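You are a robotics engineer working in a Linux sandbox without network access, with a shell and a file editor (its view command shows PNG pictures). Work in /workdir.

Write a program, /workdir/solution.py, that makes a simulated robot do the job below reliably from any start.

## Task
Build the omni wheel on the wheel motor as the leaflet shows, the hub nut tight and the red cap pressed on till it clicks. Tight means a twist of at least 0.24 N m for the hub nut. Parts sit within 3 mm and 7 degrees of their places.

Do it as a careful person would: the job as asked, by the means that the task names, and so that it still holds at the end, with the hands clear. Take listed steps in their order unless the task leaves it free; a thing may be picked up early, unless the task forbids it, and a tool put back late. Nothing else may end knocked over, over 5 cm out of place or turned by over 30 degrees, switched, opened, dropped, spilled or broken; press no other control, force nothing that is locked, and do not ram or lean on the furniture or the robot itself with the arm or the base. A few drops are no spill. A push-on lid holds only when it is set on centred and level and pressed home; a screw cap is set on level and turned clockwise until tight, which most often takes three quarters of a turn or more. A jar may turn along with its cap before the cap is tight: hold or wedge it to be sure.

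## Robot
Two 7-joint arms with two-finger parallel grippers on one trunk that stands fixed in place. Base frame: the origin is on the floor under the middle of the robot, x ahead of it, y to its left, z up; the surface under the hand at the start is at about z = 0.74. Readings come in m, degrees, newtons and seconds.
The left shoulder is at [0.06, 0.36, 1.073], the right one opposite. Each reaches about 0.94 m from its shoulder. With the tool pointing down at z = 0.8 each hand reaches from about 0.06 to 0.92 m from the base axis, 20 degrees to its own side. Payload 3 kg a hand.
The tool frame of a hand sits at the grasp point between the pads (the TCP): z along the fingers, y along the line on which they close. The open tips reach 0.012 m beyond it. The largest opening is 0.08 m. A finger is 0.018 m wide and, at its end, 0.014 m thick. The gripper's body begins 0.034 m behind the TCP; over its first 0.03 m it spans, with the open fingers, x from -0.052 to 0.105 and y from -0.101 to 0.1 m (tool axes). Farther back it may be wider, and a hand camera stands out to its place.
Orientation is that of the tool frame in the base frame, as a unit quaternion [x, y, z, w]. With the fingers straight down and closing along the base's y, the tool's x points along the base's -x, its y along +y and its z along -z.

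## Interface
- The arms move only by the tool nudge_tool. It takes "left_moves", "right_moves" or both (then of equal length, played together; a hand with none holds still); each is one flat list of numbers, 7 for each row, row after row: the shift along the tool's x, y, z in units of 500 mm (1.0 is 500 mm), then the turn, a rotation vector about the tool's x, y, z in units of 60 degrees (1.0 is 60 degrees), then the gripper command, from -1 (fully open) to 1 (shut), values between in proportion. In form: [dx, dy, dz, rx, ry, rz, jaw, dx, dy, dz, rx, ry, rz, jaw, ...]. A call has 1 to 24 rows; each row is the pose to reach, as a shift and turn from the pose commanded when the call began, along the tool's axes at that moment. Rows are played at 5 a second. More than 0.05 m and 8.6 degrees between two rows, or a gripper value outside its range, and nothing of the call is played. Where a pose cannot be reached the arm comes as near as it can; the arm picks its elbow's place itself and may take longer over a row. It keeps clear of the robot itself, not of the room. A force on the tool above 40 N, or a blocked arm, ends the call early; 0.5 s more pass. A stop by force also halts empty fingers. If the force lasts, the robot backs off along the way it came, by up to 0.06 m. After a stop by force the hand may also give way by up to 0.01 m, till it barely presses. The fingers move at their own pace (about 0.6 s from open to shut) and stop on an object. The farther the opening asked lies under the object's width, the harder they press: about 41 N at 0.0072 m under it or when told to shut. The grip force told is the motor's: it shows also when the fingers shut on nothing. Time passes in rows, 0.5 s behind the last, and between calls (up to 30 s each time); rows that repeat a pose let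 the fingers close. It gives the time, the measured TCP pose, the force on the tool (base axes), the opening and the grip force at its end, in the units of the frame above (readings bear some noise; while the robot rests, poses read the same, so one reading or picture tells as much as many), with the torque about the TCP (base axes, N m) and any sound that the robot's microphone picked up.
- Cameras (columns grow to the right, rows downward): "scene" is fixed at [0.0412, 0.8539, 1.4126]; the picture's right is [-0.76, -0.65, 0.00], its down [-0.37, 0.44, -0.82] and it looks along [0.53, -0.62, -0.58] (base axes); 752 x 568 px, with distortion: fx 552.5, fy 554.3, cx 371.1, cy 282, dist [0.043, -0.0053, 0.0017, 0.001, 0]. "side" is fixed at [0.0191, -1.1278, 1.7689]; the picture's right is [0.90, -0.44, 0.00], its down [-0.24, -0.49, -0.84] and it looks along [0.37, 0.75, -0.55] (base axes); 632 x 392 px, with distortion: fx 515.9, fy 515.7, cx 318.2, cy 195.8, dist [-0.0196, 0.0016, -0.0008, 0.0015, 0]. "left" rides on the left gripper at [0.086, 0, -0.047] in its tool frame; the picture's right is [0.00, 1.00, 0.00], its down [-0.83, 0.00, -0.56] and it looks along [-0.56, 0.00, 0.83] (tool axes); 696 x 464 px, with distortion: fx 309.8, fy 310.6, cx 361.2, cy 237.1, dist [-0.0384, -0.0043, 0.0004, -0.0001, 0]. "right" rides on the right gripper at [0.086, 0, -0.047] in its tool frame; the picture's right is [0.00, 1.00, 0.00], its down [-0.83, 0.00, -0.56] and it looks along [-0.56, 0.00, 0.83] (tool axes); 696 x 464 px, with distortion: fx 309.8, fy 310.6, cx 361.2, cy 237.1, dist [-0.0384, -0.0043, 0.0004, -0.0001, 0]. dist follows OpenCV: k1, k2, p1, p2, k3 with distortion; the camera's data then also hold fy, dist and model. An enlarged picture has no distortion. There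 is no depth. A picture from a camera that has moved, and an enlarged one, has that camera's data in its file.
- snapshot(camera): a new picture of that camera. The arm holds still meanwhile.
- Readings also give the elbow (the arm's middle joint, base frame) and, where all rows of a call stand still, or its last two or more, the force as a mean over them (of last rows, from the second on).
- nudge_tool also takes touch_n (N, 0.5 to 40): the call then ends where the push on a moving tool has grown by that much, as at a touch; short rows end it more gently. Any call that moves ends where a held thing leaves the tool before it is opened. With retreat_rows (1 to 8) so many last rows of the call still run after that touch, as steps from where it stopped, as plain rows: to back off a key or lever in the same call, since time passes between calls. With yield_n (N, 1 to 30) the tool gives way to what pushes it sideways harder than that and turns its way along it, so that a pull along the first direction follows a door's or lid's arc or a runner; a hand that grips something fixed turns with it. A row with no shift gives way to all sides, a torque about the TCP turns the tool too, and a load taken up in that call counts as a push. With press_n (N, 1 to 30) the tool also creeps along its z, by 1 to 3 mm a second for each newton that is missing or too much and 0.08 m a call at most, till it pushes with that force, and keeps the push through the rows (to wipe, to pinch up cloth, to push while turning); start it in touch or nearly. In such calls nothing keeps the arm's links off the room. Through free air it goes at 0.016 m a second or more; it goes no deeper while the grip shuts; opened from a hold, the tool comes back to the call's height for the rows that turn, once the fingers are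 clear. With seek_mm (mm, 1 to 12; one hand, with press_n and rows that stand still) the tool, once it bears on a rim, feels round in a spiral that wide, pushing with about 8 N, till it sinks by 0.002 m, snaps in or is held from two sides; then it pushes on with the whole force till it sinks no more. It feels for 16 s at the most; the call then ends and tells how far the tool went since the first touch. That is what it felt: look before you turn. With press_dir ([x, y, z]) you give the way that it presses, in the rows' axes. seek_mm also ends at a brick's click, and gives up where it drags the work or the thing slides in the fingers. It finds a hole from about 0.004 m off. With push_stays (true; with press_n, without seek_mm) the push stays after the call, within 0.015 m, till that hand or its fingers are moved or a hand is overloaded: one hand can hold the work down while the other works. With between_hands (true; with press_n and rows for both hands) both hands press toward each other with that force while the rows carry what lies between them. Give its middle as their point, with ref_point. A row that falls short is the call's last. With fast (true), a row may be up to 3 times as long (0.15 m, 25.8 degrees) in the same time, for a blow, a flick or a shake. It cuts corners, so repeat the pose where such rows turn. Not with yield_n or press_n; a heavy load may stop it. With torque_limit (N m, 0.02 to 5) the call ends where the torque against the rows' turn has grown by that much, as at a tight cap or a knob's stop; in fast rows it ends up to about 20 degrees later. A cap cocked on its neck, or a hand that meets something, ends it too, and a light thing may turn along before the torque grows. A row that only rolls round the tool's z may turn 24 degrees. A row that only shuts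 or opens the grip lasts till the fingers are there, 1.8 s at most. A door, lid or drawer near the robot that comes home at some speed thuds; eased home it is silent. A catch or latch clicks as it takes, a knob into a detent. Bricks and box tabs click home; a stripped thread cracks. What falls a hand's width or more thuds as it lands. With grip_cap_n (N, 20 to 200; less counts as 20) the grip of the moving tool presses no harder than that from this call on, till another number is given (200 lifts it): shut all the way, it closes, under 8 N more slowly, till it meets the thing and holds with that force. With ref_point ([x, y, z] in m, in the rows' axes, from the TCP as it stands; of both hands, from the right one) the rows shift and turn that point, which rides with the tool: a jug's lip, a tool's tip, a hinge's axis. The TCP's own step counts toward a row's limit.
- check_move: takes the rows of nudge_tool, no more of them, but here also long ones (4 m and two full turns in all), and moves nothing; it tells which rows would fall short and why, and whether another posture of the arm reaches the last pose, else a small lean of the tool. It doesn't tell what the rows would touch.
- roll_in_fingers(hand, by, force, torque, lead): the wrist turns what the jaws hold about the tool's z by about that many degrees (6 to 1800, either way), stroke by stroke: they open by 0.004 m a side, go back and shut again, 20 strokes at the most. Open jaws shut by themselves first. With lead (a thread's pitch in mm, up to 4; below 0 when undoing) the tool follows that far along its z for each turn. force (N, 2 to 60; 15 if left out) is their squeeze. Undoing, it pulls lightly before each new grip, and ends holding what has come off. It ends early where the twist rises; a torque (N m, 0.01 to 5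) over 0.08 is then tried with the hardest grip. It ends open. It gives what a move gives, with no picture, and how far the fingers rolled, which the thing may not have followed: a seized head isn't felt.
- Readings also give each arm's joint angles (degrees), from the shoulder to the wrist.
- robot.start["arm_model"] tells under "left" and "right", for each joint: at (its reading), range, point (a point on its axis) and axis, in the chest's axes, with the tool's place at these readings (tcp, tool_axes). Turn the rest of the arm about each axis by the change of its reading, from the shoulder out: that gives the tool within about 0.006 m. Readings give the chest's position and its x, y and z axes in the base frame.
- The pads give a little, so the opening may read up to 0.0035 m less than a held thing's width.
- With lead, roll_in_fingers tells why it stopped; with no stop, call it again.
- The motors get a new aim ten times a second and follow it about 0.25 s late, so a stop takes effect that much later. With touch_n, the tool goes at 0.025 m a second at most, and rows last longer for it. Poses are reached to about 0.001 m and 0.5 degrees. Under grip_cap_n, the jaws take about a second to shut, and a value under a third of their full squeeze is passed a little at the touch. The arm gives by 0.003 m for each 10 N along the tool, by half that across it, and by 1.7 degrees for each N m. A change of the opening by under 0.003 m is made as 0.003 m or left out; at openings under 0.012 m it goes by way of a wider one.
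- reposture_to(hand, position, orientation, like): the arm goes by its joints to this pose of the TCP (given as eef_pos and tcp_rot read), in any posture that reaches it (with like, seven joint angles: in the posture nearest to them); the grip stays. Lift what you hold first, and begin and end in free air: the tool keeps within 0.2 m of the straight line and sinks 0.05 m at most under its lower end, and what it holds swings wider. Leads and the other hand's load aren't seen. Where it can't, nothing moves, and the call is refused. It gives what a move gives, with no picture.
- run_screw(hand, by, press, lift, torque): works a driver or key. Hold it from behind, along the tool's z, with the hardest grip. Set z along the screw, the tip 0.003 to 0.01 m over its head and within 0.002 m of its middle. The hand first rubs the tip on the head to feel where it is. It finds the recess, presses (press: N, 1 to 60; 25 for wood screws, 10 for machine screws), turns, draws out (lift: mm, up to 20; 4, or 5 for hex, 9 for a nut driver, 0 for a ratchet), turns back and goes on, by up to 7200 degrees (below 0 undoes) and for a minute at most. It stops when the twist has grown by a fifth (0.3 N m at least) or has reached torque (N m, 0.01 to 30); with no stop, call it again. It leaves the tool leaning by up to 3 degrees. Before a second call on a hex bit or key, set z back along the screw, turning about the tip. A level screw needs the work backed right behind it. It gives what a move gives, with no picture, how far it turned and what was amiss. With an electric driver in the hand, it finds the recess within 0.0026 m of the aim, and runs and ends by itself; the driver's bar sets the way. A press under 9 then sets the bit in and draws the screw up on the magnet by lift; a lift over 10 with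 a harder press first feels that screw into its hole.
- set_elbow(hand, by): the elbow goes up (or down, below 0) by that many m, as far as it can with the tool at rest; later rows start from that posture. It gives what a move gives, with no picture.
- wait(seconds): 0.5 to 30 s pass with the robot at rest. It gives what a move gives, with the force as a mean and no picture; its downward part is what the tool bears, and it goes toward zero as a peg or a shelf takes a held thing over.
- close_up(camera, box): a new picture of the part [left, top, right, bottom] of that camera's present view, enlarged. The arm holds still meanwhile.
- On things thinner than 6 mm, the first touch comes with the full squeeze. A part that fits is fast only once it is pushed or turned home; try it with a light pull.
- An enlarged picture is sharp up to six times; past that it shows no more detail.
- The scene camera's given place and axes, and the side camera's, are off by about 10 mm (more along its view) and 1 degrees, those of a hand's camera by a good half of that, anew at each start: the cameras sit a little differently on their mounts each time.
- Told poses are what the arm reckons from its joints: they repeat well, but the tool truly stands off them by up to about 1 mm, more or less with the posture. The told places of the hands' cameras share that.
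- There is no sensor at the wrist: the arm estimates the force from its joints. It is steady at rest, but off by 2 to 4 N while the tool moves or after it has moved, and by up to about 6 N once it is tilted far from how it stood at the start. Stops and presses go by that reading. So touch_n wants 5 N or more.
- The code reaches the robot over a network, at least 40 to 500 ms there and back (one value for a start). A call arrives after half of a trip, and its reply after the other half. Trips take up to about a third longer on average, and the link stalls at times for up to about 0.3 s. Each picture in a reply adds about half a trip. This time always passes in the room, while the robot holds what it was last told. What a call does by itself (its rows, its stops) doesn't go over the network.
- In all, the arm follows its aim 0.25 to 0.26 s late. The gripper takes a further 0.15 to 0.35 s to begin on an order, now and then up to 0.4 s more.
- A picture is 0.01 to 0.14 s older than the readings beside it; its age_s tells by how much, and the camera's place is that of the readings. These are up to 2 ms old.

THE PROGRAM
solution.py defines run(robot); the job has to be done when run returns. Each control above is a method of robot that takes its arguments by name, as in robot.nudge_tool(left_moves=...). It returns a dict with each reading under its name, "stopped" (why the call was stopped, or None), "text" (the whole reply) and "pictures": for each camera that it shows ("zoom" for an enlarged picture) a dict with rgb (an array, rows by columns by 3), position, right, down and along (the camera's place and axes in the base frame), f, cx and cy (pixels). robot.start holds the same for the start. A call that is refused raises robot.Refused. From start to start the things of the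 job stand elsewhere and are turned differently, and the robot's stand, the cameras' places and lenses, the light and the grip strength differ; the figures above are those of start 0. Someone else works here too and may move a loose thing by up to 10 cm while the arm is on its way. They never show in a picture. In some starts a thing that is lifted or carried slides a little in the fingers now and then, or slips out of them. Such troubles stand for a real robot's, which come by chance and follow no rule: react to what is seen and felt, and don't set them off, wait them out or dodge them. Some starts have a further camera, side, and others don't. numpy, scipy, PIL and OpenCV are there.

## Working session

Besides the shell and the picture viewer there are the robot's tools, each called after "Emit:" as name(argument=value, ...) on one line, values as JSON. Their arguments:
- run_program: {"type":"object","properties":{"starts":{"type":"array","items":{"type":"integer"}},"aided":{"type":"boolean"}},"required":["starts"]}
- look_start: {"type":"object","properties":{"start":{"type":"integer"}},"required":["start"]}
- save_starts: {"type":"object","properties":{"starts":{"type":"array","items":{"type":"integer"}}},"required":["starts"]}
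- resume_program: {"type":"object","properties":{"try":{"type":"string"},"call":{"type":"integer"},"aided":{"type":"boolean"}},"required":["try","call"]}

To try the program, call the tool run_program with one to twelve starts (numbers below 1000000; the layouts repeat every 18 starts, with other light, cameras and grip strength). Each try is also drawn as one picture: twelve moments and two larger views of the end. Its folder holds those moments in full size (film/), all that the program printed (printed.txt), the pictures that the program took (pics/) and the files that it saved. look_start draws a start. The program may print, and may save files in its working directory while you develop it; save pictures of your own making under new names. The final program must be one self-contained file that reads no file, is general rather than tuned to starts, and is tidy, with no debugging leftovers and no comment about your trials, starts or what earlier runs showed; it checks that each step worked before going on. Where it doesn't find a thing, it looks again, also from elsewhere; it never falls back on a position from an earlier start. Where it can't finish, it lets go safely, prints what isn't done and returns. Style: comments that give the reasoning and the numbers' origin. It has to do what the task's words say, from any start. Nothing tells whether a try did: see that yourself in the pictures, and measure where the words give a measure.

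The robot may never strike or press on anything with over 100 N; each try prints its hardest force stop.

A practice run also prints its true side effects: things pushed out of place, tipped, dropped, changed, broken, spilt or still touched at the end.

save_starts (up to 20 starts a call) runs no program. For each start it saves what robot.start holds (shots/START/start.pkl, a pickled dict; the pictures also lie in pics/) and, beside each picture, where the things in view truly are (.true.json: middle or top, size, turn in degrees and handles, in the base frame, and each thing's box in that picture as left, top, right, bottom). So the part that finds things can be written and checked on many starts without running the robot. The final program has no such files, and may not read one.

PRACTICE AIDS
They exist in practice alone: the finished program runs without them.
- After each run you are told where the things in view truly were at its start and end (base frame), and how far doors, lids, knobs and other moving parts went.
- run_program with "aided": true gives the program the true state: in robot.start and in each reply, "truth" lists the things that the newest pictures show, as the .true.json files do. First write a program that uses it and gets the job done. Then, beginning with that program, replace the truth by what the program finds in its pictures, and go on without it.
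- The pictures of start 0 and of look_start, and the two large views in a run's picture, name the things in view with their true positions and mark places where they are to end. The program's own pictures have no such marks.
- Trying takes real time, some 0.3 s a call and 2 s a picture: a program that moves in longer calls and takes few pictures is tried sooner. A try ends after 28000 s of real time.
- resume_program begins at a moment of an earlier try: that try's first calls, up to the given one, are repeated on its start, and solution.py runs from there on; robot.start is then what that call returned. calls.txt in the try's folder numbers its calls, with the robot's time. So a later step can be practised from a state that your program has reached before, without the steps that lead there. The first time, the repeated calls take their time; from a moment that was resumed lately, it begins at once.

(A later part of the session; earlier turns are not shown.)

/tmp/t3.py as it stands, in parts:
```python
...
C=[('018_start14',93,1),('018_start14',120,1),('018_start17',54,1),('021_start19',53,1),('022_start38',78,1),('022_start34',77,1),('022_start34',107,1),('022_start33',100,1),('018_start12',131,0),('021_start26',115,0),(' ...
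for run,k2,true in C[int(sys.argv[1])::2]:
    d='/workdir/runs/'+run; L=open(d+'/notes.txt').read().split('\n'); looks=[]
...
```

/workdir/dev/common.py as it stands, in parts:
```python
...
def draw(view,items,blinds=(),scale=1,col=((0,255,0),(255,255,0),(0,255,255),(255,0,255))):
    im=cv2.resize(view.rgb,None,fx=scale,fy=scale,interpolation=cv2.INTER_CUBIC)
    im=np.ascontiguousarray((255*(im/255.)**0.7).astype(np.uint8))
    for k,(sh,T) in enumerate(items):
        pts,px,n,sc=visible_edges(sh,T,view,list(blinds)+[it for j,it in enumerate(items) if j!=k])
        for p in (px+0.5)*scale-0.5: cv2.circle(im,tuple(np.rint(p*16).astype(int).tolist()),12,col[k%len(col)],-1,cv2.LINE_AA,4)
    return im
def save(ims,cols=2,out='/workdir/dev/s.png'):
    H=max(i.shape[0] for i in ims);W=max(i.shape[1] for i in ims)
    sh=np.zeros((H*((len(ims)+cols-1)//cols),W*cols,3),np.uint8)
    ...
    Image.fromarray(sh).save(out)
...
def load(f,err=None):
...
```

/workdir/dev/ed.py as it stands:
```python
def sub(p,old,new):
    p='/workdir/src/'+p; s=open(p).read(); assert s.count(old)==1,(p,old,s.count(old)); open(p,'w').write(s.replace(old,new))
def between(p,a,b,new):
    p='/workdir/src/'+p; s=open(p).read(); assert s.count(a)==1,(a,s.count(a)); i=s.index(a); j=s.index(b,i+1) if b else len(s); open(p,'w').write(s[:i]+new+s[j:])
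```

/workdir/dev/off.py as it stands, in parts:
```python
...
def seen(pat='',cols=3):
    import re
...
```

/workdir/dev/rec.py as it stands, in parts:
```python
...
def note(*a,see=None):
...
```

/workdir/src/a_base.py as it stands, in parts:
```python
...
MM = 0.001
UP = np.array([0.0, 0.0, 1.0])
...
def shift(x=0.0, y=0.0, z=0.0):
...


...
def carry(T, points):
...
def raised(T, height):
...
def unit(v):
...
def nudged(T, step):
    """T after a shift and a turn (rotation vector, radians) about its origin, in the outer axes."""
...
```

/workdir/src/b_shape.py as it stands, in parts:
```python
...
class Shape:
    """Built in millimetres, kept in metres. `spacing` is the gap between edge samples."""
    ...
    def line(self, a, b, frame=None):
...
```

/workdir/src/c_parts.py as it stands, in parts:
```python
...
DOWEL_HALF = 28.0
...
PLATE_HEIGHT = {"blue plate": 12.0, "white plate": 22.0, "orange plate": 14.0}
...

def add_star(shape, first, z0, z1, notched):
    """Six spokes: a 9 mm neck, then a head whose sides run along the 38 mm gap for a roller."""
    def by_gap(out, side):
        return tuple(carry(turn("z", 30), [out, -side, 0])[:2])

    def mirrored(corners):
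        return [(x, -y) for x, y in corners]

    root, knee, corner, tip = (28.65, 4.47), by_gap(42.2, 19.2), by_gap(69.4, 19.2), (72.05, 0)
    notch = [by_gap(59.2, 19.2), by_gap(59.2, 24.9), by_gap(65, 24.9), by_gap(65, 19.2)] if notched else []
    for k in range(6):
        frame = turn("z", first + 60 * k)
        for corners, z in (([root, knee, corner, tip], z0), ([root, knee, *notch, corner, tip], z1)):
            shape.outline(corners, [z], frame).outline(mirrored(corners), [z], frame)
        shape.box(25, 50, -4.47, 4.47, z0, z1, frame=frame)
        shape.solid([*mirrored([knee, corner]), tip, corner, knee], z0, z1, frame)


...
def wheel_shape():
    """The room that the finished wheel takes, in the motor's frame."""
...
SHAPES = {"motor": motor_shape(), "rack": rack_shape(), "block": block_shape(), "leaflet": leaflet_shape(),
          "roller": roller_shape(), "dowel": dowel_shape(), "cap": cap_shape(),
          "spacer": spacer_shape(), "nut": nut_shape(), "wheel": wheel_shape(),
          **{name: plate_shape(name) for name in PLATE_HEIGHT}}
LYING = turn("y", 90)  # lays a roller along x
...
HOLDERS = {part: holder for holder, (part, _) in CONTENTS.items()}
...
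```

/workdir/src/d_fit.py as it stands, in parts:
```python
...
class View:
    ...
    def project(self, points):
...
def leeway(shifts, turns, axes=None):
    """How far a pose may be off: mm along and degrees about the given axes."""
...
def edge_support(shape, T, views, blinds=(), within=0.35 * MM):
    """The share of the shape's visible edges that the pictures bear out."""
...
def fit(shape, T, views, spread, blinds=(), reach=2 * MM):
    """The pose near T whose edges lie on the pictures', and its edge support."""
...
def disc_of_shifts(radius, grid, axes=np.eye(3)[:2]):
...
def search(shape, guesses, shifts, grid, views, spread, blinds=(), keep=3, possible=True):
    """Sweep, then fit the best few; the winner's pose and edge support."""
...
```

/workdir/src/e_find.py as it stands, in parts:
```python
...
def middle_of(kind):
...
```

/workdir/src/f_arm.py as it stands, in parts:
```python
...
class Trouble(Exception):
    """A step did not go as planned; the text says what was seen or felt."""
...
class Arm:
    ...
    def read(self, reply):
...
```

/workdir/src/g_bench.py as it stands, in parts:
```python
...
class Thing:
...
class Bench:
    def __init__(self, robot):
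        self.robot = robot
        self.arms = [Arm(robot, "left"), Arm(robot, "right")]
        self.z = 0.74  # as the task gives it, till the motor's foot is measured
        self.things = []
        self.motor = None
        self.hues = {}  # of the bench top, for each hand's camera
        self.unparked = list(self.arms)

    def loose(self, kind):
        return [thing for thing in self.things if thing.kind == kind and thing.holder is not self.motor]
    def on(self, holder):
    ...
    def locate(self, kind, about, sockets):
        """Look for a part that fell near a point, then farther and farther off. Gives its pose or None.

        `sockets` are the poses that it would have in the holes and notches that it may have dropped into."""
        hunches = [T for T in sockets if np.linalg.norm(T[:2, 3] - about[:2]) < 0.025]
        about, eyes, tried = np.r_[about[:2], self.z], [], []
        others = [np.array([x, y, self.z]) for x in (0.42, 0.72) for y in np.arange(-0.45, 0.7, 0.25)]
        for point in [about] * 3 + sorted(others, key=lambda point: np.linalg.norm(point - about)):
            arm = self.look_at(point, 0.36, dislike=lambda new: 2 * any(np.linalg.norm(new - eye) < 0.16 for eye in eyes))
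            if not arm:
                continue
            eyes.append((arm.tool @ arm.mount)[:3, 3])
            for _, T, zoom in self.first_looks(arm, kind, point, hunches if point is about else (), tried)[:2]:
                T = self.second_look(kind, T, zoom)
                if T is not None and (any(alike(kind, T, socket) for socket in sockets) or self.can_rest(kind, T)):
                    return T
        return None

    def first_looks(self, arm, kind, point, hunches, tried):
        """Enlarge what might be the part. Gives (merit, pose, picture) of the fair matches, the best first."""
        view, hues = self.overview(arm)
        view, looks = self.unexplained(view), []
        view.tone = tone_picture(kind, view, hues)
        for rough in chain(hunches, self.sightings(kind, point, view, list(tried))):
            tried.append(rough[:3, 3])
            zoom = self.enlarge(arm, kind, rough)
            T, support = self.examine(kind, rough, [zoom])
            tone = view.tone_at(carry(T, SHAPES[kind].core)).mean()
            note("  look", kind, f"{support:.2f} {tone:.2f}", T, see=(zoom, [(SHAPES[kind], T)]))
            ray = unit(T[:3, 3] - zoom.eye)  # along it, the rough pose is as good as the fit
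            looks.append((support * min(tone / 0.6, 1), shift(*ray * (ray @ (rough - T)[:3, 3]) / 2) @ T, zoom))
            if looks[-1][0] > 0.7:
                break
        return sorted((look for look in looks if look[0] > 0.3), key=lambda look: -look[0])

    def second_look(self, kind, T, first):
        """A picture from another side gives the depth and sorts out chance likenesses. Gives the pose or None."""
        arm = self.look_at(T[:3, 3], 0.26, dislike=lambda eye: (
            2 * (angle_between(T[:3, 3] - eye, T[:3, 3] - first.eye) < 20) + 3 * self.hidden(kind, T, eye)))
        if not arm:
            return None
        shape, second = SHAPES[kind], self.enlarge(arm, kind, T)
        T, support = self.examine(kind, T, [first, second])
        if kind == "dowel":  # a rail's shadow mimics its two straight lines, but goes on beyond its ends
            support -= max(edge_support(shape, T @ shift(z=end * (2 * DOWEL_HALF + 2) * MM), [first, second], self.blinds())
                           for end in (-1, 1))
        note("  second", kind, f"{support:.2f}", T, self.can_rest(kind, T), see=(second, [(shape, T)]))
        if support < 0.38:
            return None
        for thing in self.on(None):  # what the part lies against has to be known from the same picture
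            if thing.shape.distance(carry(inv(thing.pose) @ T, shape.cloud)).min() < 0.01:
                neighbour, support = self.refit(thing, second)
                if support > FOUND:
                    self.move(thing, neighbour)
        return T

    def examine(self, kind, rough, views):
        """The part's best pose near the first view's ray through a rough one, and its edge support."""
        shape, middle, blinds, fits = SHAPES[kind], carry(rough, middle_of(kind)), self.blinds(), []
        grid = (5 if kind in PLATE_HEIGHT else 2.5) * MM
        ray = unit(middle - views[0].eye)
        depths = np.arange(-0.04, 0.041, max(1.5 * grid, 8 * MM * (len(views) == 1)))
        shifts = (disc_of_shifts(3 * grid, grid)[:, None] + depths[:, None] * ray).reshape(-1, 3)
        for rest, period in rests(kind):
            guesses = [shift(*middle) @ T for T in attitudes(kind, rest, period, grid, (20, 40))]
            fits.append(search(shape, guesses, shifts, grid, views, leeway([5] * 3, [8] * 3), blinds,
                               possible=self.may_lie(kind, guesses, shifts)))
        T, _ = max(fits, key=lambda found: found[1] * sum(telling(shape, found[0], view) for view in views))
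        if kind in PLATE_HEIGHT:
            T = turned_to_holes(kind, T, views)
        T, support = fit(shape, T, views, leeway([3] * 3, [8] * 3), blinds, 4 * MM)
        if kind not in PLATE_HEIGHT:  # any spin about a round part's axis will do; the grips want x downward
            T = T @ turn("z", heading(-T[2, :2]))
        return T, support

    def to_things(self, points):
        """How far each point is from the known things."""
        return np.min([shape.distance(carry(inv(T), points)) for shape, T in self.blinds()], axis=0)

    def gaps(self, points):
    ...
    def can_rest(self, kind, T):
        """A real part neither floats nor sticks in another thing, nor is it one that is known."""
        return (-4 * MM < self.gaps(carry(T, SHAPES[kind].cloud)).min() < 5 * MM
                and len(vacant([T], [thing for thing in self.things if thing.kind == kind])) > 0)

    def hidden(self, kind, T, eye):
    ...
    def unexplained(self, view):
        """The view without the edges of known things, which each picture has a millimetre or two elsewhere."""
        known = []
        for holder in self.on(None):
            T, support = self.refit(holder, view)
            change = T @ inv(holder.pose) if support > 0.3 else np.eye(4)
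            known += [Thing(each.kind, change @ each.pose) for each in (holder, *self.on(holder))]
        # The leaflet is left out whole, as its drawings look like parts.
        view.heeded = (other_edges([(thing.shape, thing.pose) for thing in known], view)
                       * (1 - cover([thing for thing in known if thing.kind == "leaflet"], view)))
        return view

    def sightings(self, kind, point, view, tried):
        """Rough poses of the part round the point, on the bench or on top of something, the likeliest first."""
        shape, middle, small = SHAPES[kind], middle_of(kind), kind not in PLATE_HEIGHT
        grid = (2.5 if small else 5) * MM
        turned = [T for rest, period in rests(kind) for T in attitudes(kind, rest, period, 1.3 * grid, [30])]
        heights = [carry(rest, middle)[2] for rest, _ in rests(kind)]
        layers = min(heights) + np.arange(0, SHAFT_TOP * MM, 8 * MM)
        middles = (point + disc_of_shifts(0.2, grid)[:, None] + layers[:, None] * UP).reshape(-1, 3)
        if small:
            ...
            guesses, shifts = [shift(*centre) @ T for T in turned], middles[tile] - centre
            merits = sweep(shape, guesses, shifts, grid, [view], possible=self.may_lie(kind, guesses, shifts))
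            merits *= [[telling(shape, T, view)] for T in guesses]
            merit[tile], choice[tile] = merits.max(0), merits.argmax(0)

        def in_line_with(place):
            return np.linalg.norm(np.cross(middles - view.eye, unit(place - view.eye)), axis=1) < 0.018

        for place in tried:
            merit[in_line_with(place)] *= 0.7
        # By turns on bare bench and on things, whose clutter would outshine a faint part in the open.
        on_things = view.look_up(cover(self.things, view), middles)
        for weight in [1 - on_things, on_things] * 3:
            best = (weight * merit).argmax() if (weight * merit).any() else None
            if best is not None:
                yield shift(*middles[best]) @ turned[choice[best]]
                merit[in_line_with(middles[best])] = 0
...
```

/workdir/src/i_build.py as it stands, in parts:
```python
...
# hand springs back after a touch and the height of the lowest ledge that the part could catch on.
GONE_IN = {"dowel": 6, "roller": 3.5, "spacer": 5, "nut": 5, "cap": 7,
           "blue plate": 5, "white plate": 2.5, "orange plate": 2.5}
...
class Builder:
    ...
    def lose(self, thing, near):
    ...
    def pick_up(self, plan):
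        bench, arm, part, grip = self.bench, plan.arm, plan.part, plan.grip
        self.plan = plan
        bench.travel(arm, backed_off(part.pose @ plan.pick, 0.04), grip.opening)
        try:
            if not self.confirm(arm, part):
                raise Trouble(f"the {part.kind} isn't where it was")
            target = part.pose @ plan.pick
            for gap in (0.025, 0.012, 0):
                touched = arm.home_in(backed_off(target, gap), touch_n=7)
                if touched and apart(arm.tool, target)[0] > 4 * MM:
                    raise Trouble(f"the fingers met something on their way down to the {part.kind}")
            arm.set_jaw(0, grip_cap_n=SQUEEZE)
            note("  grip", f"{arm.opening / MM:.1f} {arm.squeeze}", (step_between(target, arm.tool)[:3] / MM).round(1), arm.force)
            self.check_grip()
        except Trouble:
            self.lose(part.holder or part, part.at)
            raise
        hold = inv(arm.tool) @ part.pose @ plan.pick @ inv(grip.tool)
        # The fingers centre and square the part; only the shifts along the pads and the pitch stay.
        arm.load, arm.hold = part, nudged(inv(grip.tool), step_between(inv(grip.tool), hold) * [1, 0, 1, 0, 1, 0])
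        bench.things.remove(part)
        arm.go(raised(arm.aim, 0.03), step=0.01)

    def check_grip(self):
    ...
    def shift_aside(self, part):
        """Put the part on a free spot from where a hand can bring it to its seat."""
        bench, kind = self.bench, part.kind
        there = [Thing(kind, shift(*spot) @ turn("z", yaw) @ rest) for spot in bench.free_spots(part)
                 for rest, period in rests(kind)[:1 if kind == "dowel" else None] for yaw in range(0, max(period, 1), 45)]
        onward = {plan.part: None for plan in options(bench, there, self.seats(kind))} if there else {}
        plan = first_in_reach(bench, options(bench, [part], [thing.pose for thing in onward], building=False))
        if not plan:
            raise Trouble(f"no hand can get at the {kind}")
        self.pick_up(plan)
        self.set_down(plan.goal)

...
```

```bash
cd /workdir; grep -E "^(19[1-9]|2[01][0-9]|220) " runs/023_start35/notes.txt | cut -c1-130; python3 - <<'EOF'
import pickle,cv2,numpy as np,re
ims=[]
for s,ns in ((35,(220,)),(38,(126,)),(40,range(68,124)),(41,(235,))):
    for n,l,b in pickle.load(open(f'/workdir/runs/023_start{s}/seen.pkl','rb')):
        if n in ns and (s!=40 or 'second' in l): ims.append(cv2.resize(cv2.imdecode(np.frombuffer(b,np.uint8),1),(400,266),interpolation=cv2.INTER_AREA))
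ims+=[ims[0]*0]*(-len(ims)%4); cv2.imwrite('/workdir/dev/s.png',np.vstack([np.hstack(ims[i:i+4]) for i in range(0,len(ims),4)]))
EOF
```

```text
195 482s plan dowel right cost 3.28 of 10 -90/50 -30/40
199 487s   confirm 0.50 [ 392.1 -162.1  744.6] y0.1 t90.0 moved [ 2.1 -2.1  0.9]
203 494s   grip 6.4 35.8 [-0.7  0.1  0.3] [-1.2 -0.2  0.3]
209 504s   hold 0.69 [2.2 0.  0.8 0.2 1.5 0.1]
210 504s   wheel motor 0.79 [564.6 190.3 739.8] y90.2 t0.1
213 509s    TEXT stopped in row 3 (right hand): touch
213 509s   in dowel [ 0.  -0.   9.4] [-0.4  1.8  2.3]
214 527s    TEXT the right tool went since the first touch: [0.0026, 0.0031, -0.003]
214 527s   pressed [ 2.3  3.6 -3.1] [-1.7  2.8  8. ]
216 529s    TEXT stopped in row 4 (right hand): touch
216 529s   in2 [ 0.2 -0.   6. ] [-0.7  0.9  1.8]
220 533s   seated dowel 0.14 [-0.   0.2 -0.   0.1 -0.3  0. ]
220 533s TROUBLE the dowel isn't seen in its seat
220 533s === checkpoint
```

View /workdir/dev/s.png

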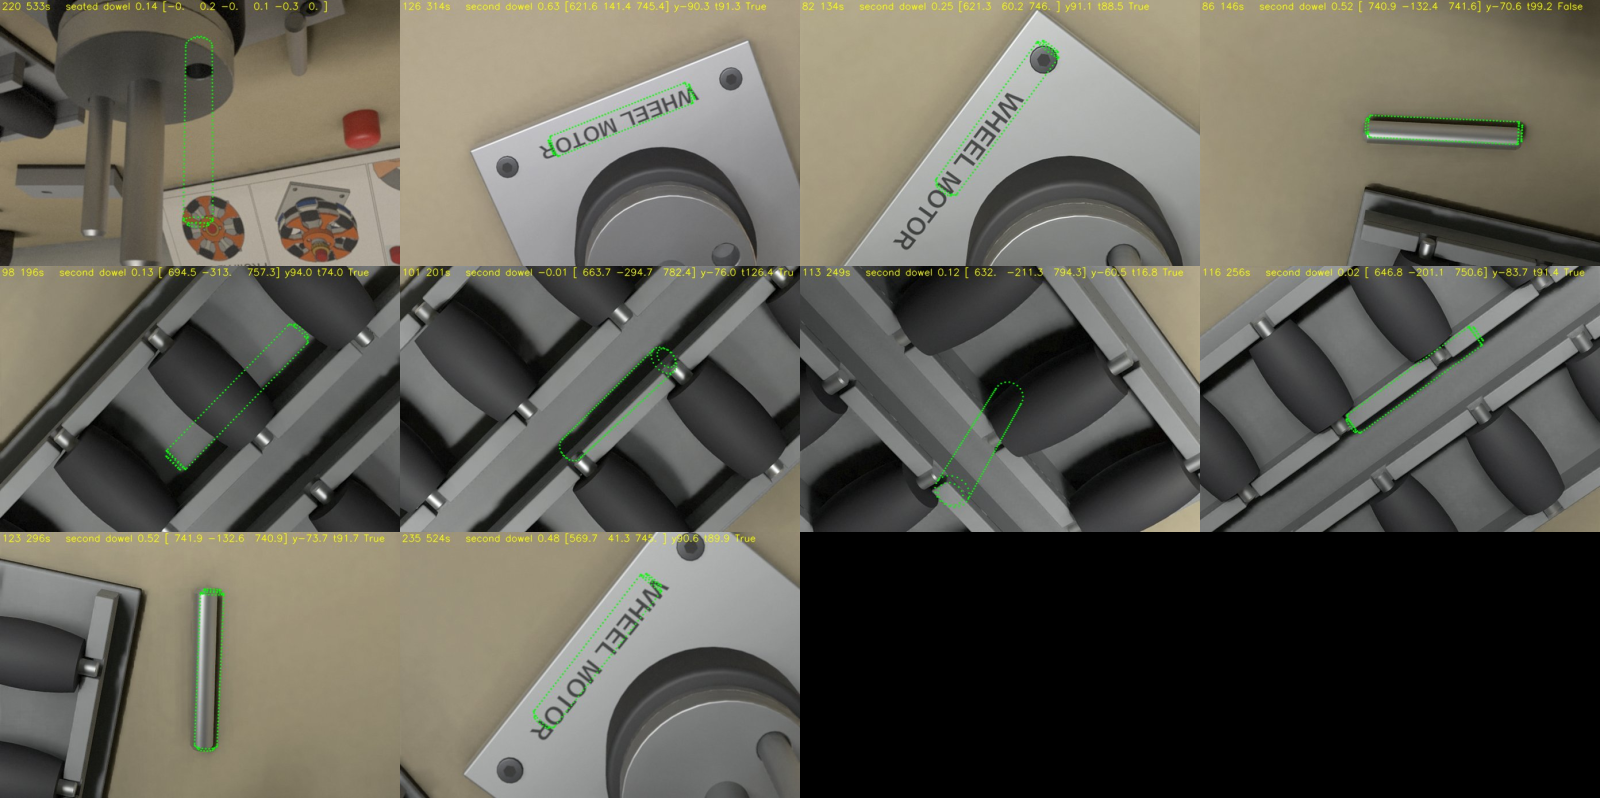

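```bash
cd /workdir; python3 dev/stat.py '017*' '021*' | grep -E "^(in|hold|seated)" | cut -c1-170; grep -hE -A6 "  in " runs/021*/notes.txt | grep -E "in2|pressed|RETRY" | head; grep -h -A8 "plan dowel.*/50 " runs/02[123]*/notes.txt | grep -E "hold|  in " | cut -c1-70
```

```text
hold    blue plate    15 min [ 0.75 -2.1  -0.3  -0.4  -0.4  -2.8  -0.3 ] max [ 0.89 -0.2   0.2   6.9   0.3   0.1   0.4 ] 017/4:92
hold    cap            6 min [ 0.74 -3.2   0.   -1.1   0.   -0.6  -0.1 ] max [ 0.83 -0.8   0.2   1.    0.1   1.8   0.1 ] 017/7:675
hold    dowel         31 min [ 0.64 -1.4  -0.3  -1.1  -0.4  -1.2  -0.2 ] max [0.98 1.   0.2  7.5  0.4  0.5  0.2 ] 017/2:46
hold    nut           13 min [ 0.77 -0.4  -0.   -0.6  -0.4  -0.9  -0.2 ] max [ 0.89  0.4   0.1   0.2   0.4  -0.4   0.1 ] 017/4:473
hold    orange plate  20 min [ 0.74 -1.7  -0.2  -0.9  -0.4  -3.6  -0.2 ] max [0.88 0.1  0.   2.7  0.5  0.2  0.1 ] 021/24:425
hold    roller       179 min [ 0.88 -1.   -0.1  -0.6  -0.5  -0.2  -0.3 ] max [0.99 0.7  0.2  3.2  0.6  0.2  0.4 ] 017/1:356
hold    spacer        19 min [ 0.88 -0.1  -0.1  -0.5  -0.2  -0.2  -0.1 ] max [1.  0.7 0.1 1.  0.1 2.4 0.1] 017/6:508
hold    white plate   19 min [ 0.82 -2.1  -0.2  -0.4  -0.3  -3.4  -0.1 ] max [ 0.89 -0.1   0.1   8.6   0.4   0.1   0.4 ] 021/27:251
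holder  dowel         32 min [0.66] max [0.95] 021/28:60
holder  roller       180 min [0.54] max [0.87] 017/5:144
in      blue plate    15 min [-0.6 -0.7  0.7] max [0.3 0.5 2.9] 017/1:94
in      cap            6 min [-0.4 -1.6 -2. ] max [1.4 1.1 5.4] 017/4:522
in      dowel         31 min [-0.2 -0.5 -0.3] max [0.7 1.1 2.2] 017/5:69
in      nut           13 min [-0.8 -0.6 -0.3] max [ 0.2  0.4 17.2] 017/0:473
in      orange plate  20 min [-0.5 -0.7 -0.3] max [0.5 0.6 6.2] 017/5:582
in      roller       179 min [-1.  -0.9 -3.3] max [1.3 1.2 2.9] 021/30:301
in      spacer        13 min [-0.5 -0.7 -2.9] max [0.2 0.4 8.5] 021/30:438
in      white plate   19 min [-0.2 -0.5 -0.3] max [0.8 0.7 6.2] 017/1:249
seated  blue plate    15 min [ 0.85 -0.9  -0.4   0.5  -0.2  -0.2  -0.6 ] max [0.91 0.3  0.6  1.6  0.1  0.2  0.3 ] 021/24:117
seated  cap            6 min [ 0.66 -0.6  -1.1  -1.6  -2.6  -2.1   0.  ] max [ 0.75  0.1   0.7  -0.6   3.6   1.5   0.  ] 017/3:557
seated  dowel         31 min [ 0.8 -0.5 -0.9  0.  -1.2 -0.3  0. ] max [0.97 0.4  1.1  1.   1.8  0.9  0.  ] 017/0:94
seated  nut           13 min [ 0.77 -0.7  -0.6  -0.7  -0.1  -0.3   0.  ] max [0.88 0.2  0.7  0.2  1.1  0.2  0.  ] 021/28:530
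seated  orange plate  20 min [ 0.74 -0.3  -0.5  -0.5  -0.4  -2.3  -1.1 ] max [0.93 0.7  0.5  5.7  1.9  1.9  0.6 ] 017/2:485
seated  roller       179 min [ 0.71 -1.3  -1.3   0.1  -0.5  -0.4  -1.4 ] max [0.94 1.9  1.6  1.5  0.8  0.5  1.5 ] 017/5:317
seated  spacer        13 min [ 0.9 -0.6 -0.5 -3.4 -2.1 -0.4 -0. ] max [ 1.   0.6  0.7  1.1  0.3  1.2 -0. ] 017/5:690
seated  white plate   19 min [ 0.81 -0.3  -0.5  -0.1  -0.3  -0.1  -1.2 ] max [ 0.88  0.6   0.7   6.2  -0.    0.3   0.5 ] 017/7:309
452 759s   pressed [-1.1  0.1 -6.3] [0.3 0.2 0.4]
454 762s   in2 [-0.1  0.   0.7] [-0.6  0.4  1.8]
461 624s   pressed [ -1.1   0.1 -16.2] [2.3 0.8 9.9]
463 627s   in2 [-1.4 -0.5  0.1] [1.2 1.  2.2]
88 170s   hold 0.85 [ 0.3  0.2 -0.3 -0.3  0.5 -0. ]
92 177s   in dowel [-0.1 -0.1  0.1] [-3.5  0.1  0.3]
209 504s   hold 0.69 [2.2 0.  0.8 0.2 1.5 0.1]
213 509s   in dowel [ 0.  -0.   9.4] [-0.4  1.8  2.3]
330 821s   hold 0.86 [-0.3 -0.1  0.6  0.1 -0.1  0.1]
334 827s   in dowel [-0.1  0.2 -0.1] [-1.1 -0.3  1.4]
198 442s   hold 0.68 [ 1.1 -0.4 -0.3  0.8  0.6 -0.7]
202 448s   in dowel [0.5 0.1 0.3] [-1.1 -0.4  0.3]
```

```bash
cd /workdir; cat > /tmp/e.py <<'EOF'
exec(open('/workdir/dev/ed.py').read())
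sub('i_build.py','{"dowel": 6, "roller"','{"dowel": 4.5, "roller"')
sub('c_parts.py','''def add_star(''','''def lettering_shape():
    """Top and foot of the words on the motor's base, on either side, which are just a dowel's size."""
    shape = Shape()
    for y in (-46.5, -41, 41, 46.5):
        shape.line((-34, y, 8), (34, y, 8))
    return shape


def add_star(''')
sub('c_parts.py','''"wheel": wheel_shape(),
''','''"wheel": wheel_shape(), "lettering": lettering_shape(),
''')
sub('g_bench.py','''for each in (holder, *self.on(holder))]
        # The leaflet''','''for each in (holder, *self.on(holder))]
            known += [Thing("lettering", change @ holder.pose)] * (holder is self.motor)
        # The leaflet''')
sub('g_bench.py','''        return (-4 * MM < self.gaps(carry(T, SHAPES[kind].cloud)).min() < 5 * MM
''','''        return (-4 * MM < self.gaps(carry(T, SHAPES[kind].cloud)).min() < 5 * MM
                and (kind not in HOLDERS or self.gaps(T[None, :3, 3])[0] > 0)
''')
sub('g_bench.py','''        if kind not in PLATE_HEIGHT:  # any spin''','''        flat = self.laid_flat(kind, T)
        if flat is not None:
            T, support = fit(shape, flat, views, leeway([3, 3, 0.3], [0.1, 0.1, 8]), blinds, 3 * MM)
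        if kind not in PLATE_HEIGHT:  # any spin''')
sub('g_bench.py','''    def to_things(self''','''    def laid_flat(self, kind, T):
        """The pose flat on the bench, if T is nearly that. A part's shadow is apt to draw the fit down."""
        middle, cloud = carry(T, middle_of(kind)), SHAPES[kind].cloud
        lean = np.cross(T[:3, 2], UP * np.sign(T[2, 2]) if abs(T[2, 2]) > 0.7 else unit(T[:3, 2] * [1, 1, 0]))
        flat = nudged(shift(*middle), np.r_[0, 0, 0, lean]) @ shift(*-middle) @ T
        flat = raised(flat, self.z - carry(flat, cloud)[:, 2].min())
        above = (carry(T, cloud) - carry(flat, cloud))[:, 2]
        slack = 2.5 * MM if self.to_things(carry(flat, cloud)).min() < 0 else 6 * MM  # it may lie on a low edge
        return flat if -8 * MM < above.min() and above.max() < slack else None

    def to_things(self''')
EOF
python3 /tmp/e.py; sed -i "s/^C=.*/C=[('018_start14',93,1),('018_start14',120,1),('018_start17',54,1),('021_start19',53,1),('022_start38',78,1),('022_start34',77,1),('023_start40',86,1),('023_start40',123,1),('023_start35',173,1),('023_start35',234,1),('023_start35',297,1),('023_start38',75,1),('023_start38',126,0),('023_start41',235,0),('023_start40',82,0),('022_start35',111,0)]/; s/,'ends'.*/,show(T),bench.can_rest(kind,T))/" /tmp/t3.py; (python3 /tmp/t3.py 0 & python3 /tmp/t3.py 1; wait) | sort
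```

```text
0 02235 111 0.57 shifted [0.27 0.08] [752.1  -8.3 743.7] yaw 60.8 tilt 89.98 True
0 02338 126 0.13 shifted [0.02 0.01] [613.9 137.8 752.4] yaw 84.7 tilt 73.96 True
0 02340 82 0.14 shifted [0.03 0.  ] [616.1  61.9 750.9] yaw -76.2 tilt 101.28 True
0 02341 235 0.00 shifted [0. 0.] [571.5  41.2 743.1] yaw -90.7 tilt 90.00 False
1 01814 120 0.72 shifted [0.04 0.02] [608.2 107.4 744. ] yaw -61.3 tilt 90.01 True
1 01814 93 0.70 shifted [0.04 0.  ] [ 802.8 -145.1  758.5] yaw 135.1 tilt 55.84 True
1 01817 54 0.49 shifted [0.02 0.03] [633.6 -49.2 743.1] yaw -69.2 tilt 90.04 True
1 02119 53 0.42 shifted [0.14 0.  ] [ 705.8 -267.4  743.3] yaw 88.3 tilt 89.98 True
1 02234 77 0.79 shifted [0.06 0.07] [ 665.2 -116.8  765.5] yaw 83.5 tilt 0.02 True
1 02238 78 0.68 shifted [0.   0.01] [620.4 -92.2 743.9] yaw 88.6 tilt 89.98 True
1 02335 173 0.66 shifted [0.02 0.07] [637.  169.5 744.9] yaw 96.4 tilt 89.99 True
1 02335 234 0.75 shifted [0.03 0.03] [629.6 222.3 749.2] yaw 166.6 tilt 76.69 True
1 02335 297 0.37 shifted [0.05 0.09] [421.3  76.3 743.7] yaw -86.4 tilt 90.01 True
1 02338 75 0.32 shifted [0.02 0.01] [603.9  40.5 744.4] yaw 116.9 tilt 89.99 True
1 02340 123 0.40 shifted [0.07 0.01] [ 740.6 -132.1  743.9] yaw -75.2 tilt 90.01 True
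1 02340 86 0.41 shifted [0.06 0.03] [ 741.3 -131.9  744. ] yaw -72.8 tilt 90.04 True
```

```bash
cd /workdir; sed "s/^C=.*/ims=[];C=[('021_start19',53,1),('023_start40',123,1),('023_start35',297,1),('023_start38',75,1)]/; s/int(sys.argv\[1\])::2/:/" /tmp/t3.py > /tmp/t4.py; cat >> /tmp/t4.py <<'EOF'
        print(bench.z)
        for v in vs:
            c=v.project(T[:3,3])[0].clip(170,v.size-170).astype(int); ims.append(cv2.resize(draw(v,[(sh,T)])[c[1]-170:c[1]+170,c[0]-170:c[0]+170],(390,390)))
save(ims,4)
EOF
python3 /tmp/t4.py
```

```text
1 02119 53 0.42 shifted [0.14 0.  ] [ 705.8 -267.4  743.3] yaw 88.3 tilt 89.98 True
0.7392628942886251
1 02340 123 0.40 shifted [0.07 0.01] [ 740.6 -132.1  743.9] yaw -75.2 tilt 90.01 True
0.7400399264815528
1 02335 297 0.37 shifted [0.05 0.09] [421.3  76.3 743.7] yaw -86.4 tilt 90.01 True
0.7396789404078739
1 02338 75 0.32 shifted [0.02 0.01] [603.9  40.5 744.4] yaw 116.9 tilt 89.99 True
0.7402667252529066
```

View /workdir/dev/s.png

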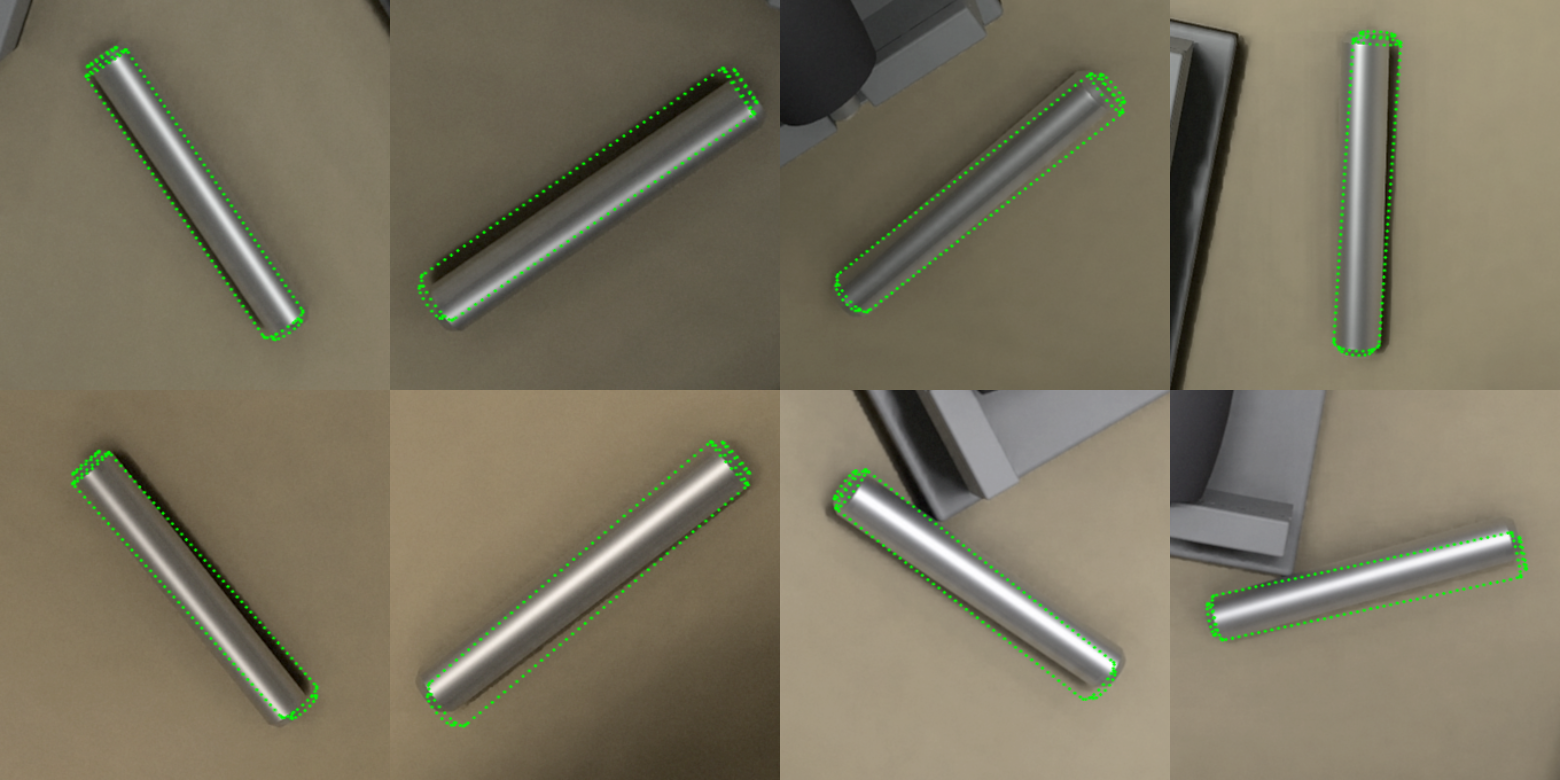

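```bash
cd /workdir; cat > /tmp/e.py <<'EOF'
exec(open('/workdir/dev/ed.py').read())
between('g_bench.py','''        T, support = self.examine(kind, T, [first, second])''','''        note("  second"''','''        T, _ = self.examine(kind, T, [first, second])
        support = (self.evidence(kind, T, first) + self.evidence(kind, T, second)) / 2
''')
sub('g_bench.py','''    def examine(self''','''    def evidence(self, kind, T, view):
        """The edge support in one view, which may have the part a millimetre off from where another has it."""
        shape, blinds = SHAPES[kind], self.blinds()
        T, support = search(shape, [nudged(T, np.r_[0, 0, 0, np.radians(yaw) * UP]) for yaw in (0, -2.5, 2.5)],
                            disc_of_shifts(2 * MM, MM), MM, [view], leeway([1] * 3, [1.5] * 3), blinds)
        if kind == "dowel":  # a rail's shadow mimics its two straight lines, but goes on beyond its ends
            support -= max(edge_support(shape, T @ shift(z=end * (2 * DOWEL_HALF + 2) * MM), [view], blinds)
                           for end in (-1, 1))
        return support

    def examine(self''')
sub('g_bench.py','''            T, support = fit(shape, flat, views,''','''            T, _ = fit(shape, flat, views,''')
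EOF
python3 /tmp/e.py; sed -i "s/^C=\[/C=[('018_start12',131,0),('021_start26',115,0),('022_start33',92,0),('022_start33',78,0),('023_start40',98,0),('023_start40',113,0),('022_start33',100,1),('018_start15',194,1),('018_start13',374,1),('018_start15',689,1),/; s/'shifted'.*,show/np.round([bench.evidence(kind,T,v) for v in vs],2),show/" /tmp/t3.py; (python3 /tmp/t3.py 0 & python3 /tmp/t3.py 1; wait) | sort | cut -c1-32
```

```text
0 01812 131 0.48 [0.06 0.17] [ 5
0 02126 115 0.25 [0.07 0.26] [ 4
0 02233 78 0.42 [-0.04  0.01] [ 
0 02233 92 0.55 [0.06 0.1 ] [ 58
0 02235 111 0.55 [0.39 0.28] [75
0 02338 126 0.13 [0.13 0.14] [61
0 02340 113 0.36 [0.49 0.18] [ 6
0 02340 82 0.14 [0.   0.09] [616
0 02340 98 0.35 [0.44 0.41] [ 69
0 02341 235 0.79 [0. 0.] [571.5 
1 01813 374 0.65 [0.54 0.88] [ 3
1 01814 120 0.72 [0.72 0.73] [60
1 01814 93 0.70 [0.71 0.65] [ 80
1 01815 194 0.52 [0.41 0.73] [ 5
1 01815 689 0.51 [0.76 0.69] [72
1 01817 54 0.56 [0.68 0.48] [633
1 02119 53 0.46 [0.3  0.47] [ 70
1 02233 100 0.77 [0.5  0.73] [ 7
1 02234 77 0.86 [0.9  0.81] [ 66
1 02238 78 0.67 [0.46 0.62] [620
1 02335 173 0.54 [0.36 0.77] [63
1 02335 234 0.75 [0.79 0.63] [62
1 02335 297 0.66 [0.55 0.52] [42
1 02338 75 0.34 [0.29 0.65] [603
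1 02340 123 0.59 [0.77 0.39] [ 7
1 02340 86 0.55 [0.39 0.69] [ 74
```

```bash
cd /workdir; cat > /tmp/e.py <<'EOF'
exec(open('/workdir/dev/ed.py').read())
sub('g_bench.py','about, eyes, tried = np.r_[about[:2], self.z], [], []','about, eyes = np.r_[about[:2], self.z], []')
sub('g_bench.py','hunches if point is about else (), tried)','hunches if point is about else ())')
sub('g_bench.py','point, hunches, tried):','point, hunches):')
sub('g_bench.py','''view, list(tried))):
            tried.append''','''view)):
            self.enlarged.append''')
sub('g_bench.py','point, view, tried):','point, view):')
sub('g_bench.py','for place in tried:','for place in self.enlarged:')
sub('g_bench.py','''        self.unparked = list(self.arms)
''','''        self.unparked = list(self.arms)
        self.enlarged = []  # places that the search for a lost part has already had a close look at
''')
sub('i_build.py','''        bench.things.remove(part)
''','''        bench.things.remove(part)
        bench.enlarged.clear()
''')
sub('i_build.py','''        if not plan:
            raise Trouble(f"no hand can get at the {kind}")''','''        if not plan:
            if not part.holder:  # it may have been seen wrongly
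                self.lose(part, self.last_seen.get(kind, part.at))
            raise Trouble(f"no hand can get at the {kind}")''')
EOF
python3 /tmp/e.py; for f in runs/*/notes.txt; do grep -B6 "TEXT.*left the tool" $f | grep -E "plan |TEXT.*left the tool" | sed "s|^|${f:5:11} |" | cut -c1-90; done; ls runs | wc -l; grep -l SLID runs/*/notes.txt | cut -c6-17 | tr '\n' ' '
```

```text
009_start3/ 54 80s plan dowel right cost 2.52 of 110 -45/28 -90/28
009_start3/ 63 98s    TEXT stopped in row 4 (right hand): the held thing left the tool; th
016_start6/ 228 332s plan white plate left cost 1.07 of 9 28/0 -60/0
016_start6/ 237 347s    TEXT heard: thud | stopped in row 9 (left hand): the held thing le
017_start1/ 365 454s plan roller right cost 3.03 of 2 88/0 -91/0
017_start1/ 376 472s    TEXT stopped in row 22 (right hand): the held thing left the tool;
017_start3/ 295 444s plan roller right cost 1.30 of 70 98/0 91/0
017_start3/ 306 462s    TEXT heard: thud | stopped in row 11 (right hand): the held thing 
018_start15 625 916s plan nut left cost 1.29 of 1680 -60/0 -75/0
018_start15 636 932s    TEXT heard: thud | stopped in row 7 (left hand): the held thing le
021_start19 33 57s plan dowel right cost 1.54 of 1659 36/16 60/16
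021_start19 44 73s    TEXT stopped in row 5 (right hand): the held thing left the tool; th
021_start26 92 139s plan dowel right cost 1.37 of 676 -45/16 -60/16
021_start26 103 156s    TEXT heard: thud | stopped in row 12 (right hand): the held thing 
68
017_start0/n 017_start7/n 021_start26/ 021_start27/ 
```

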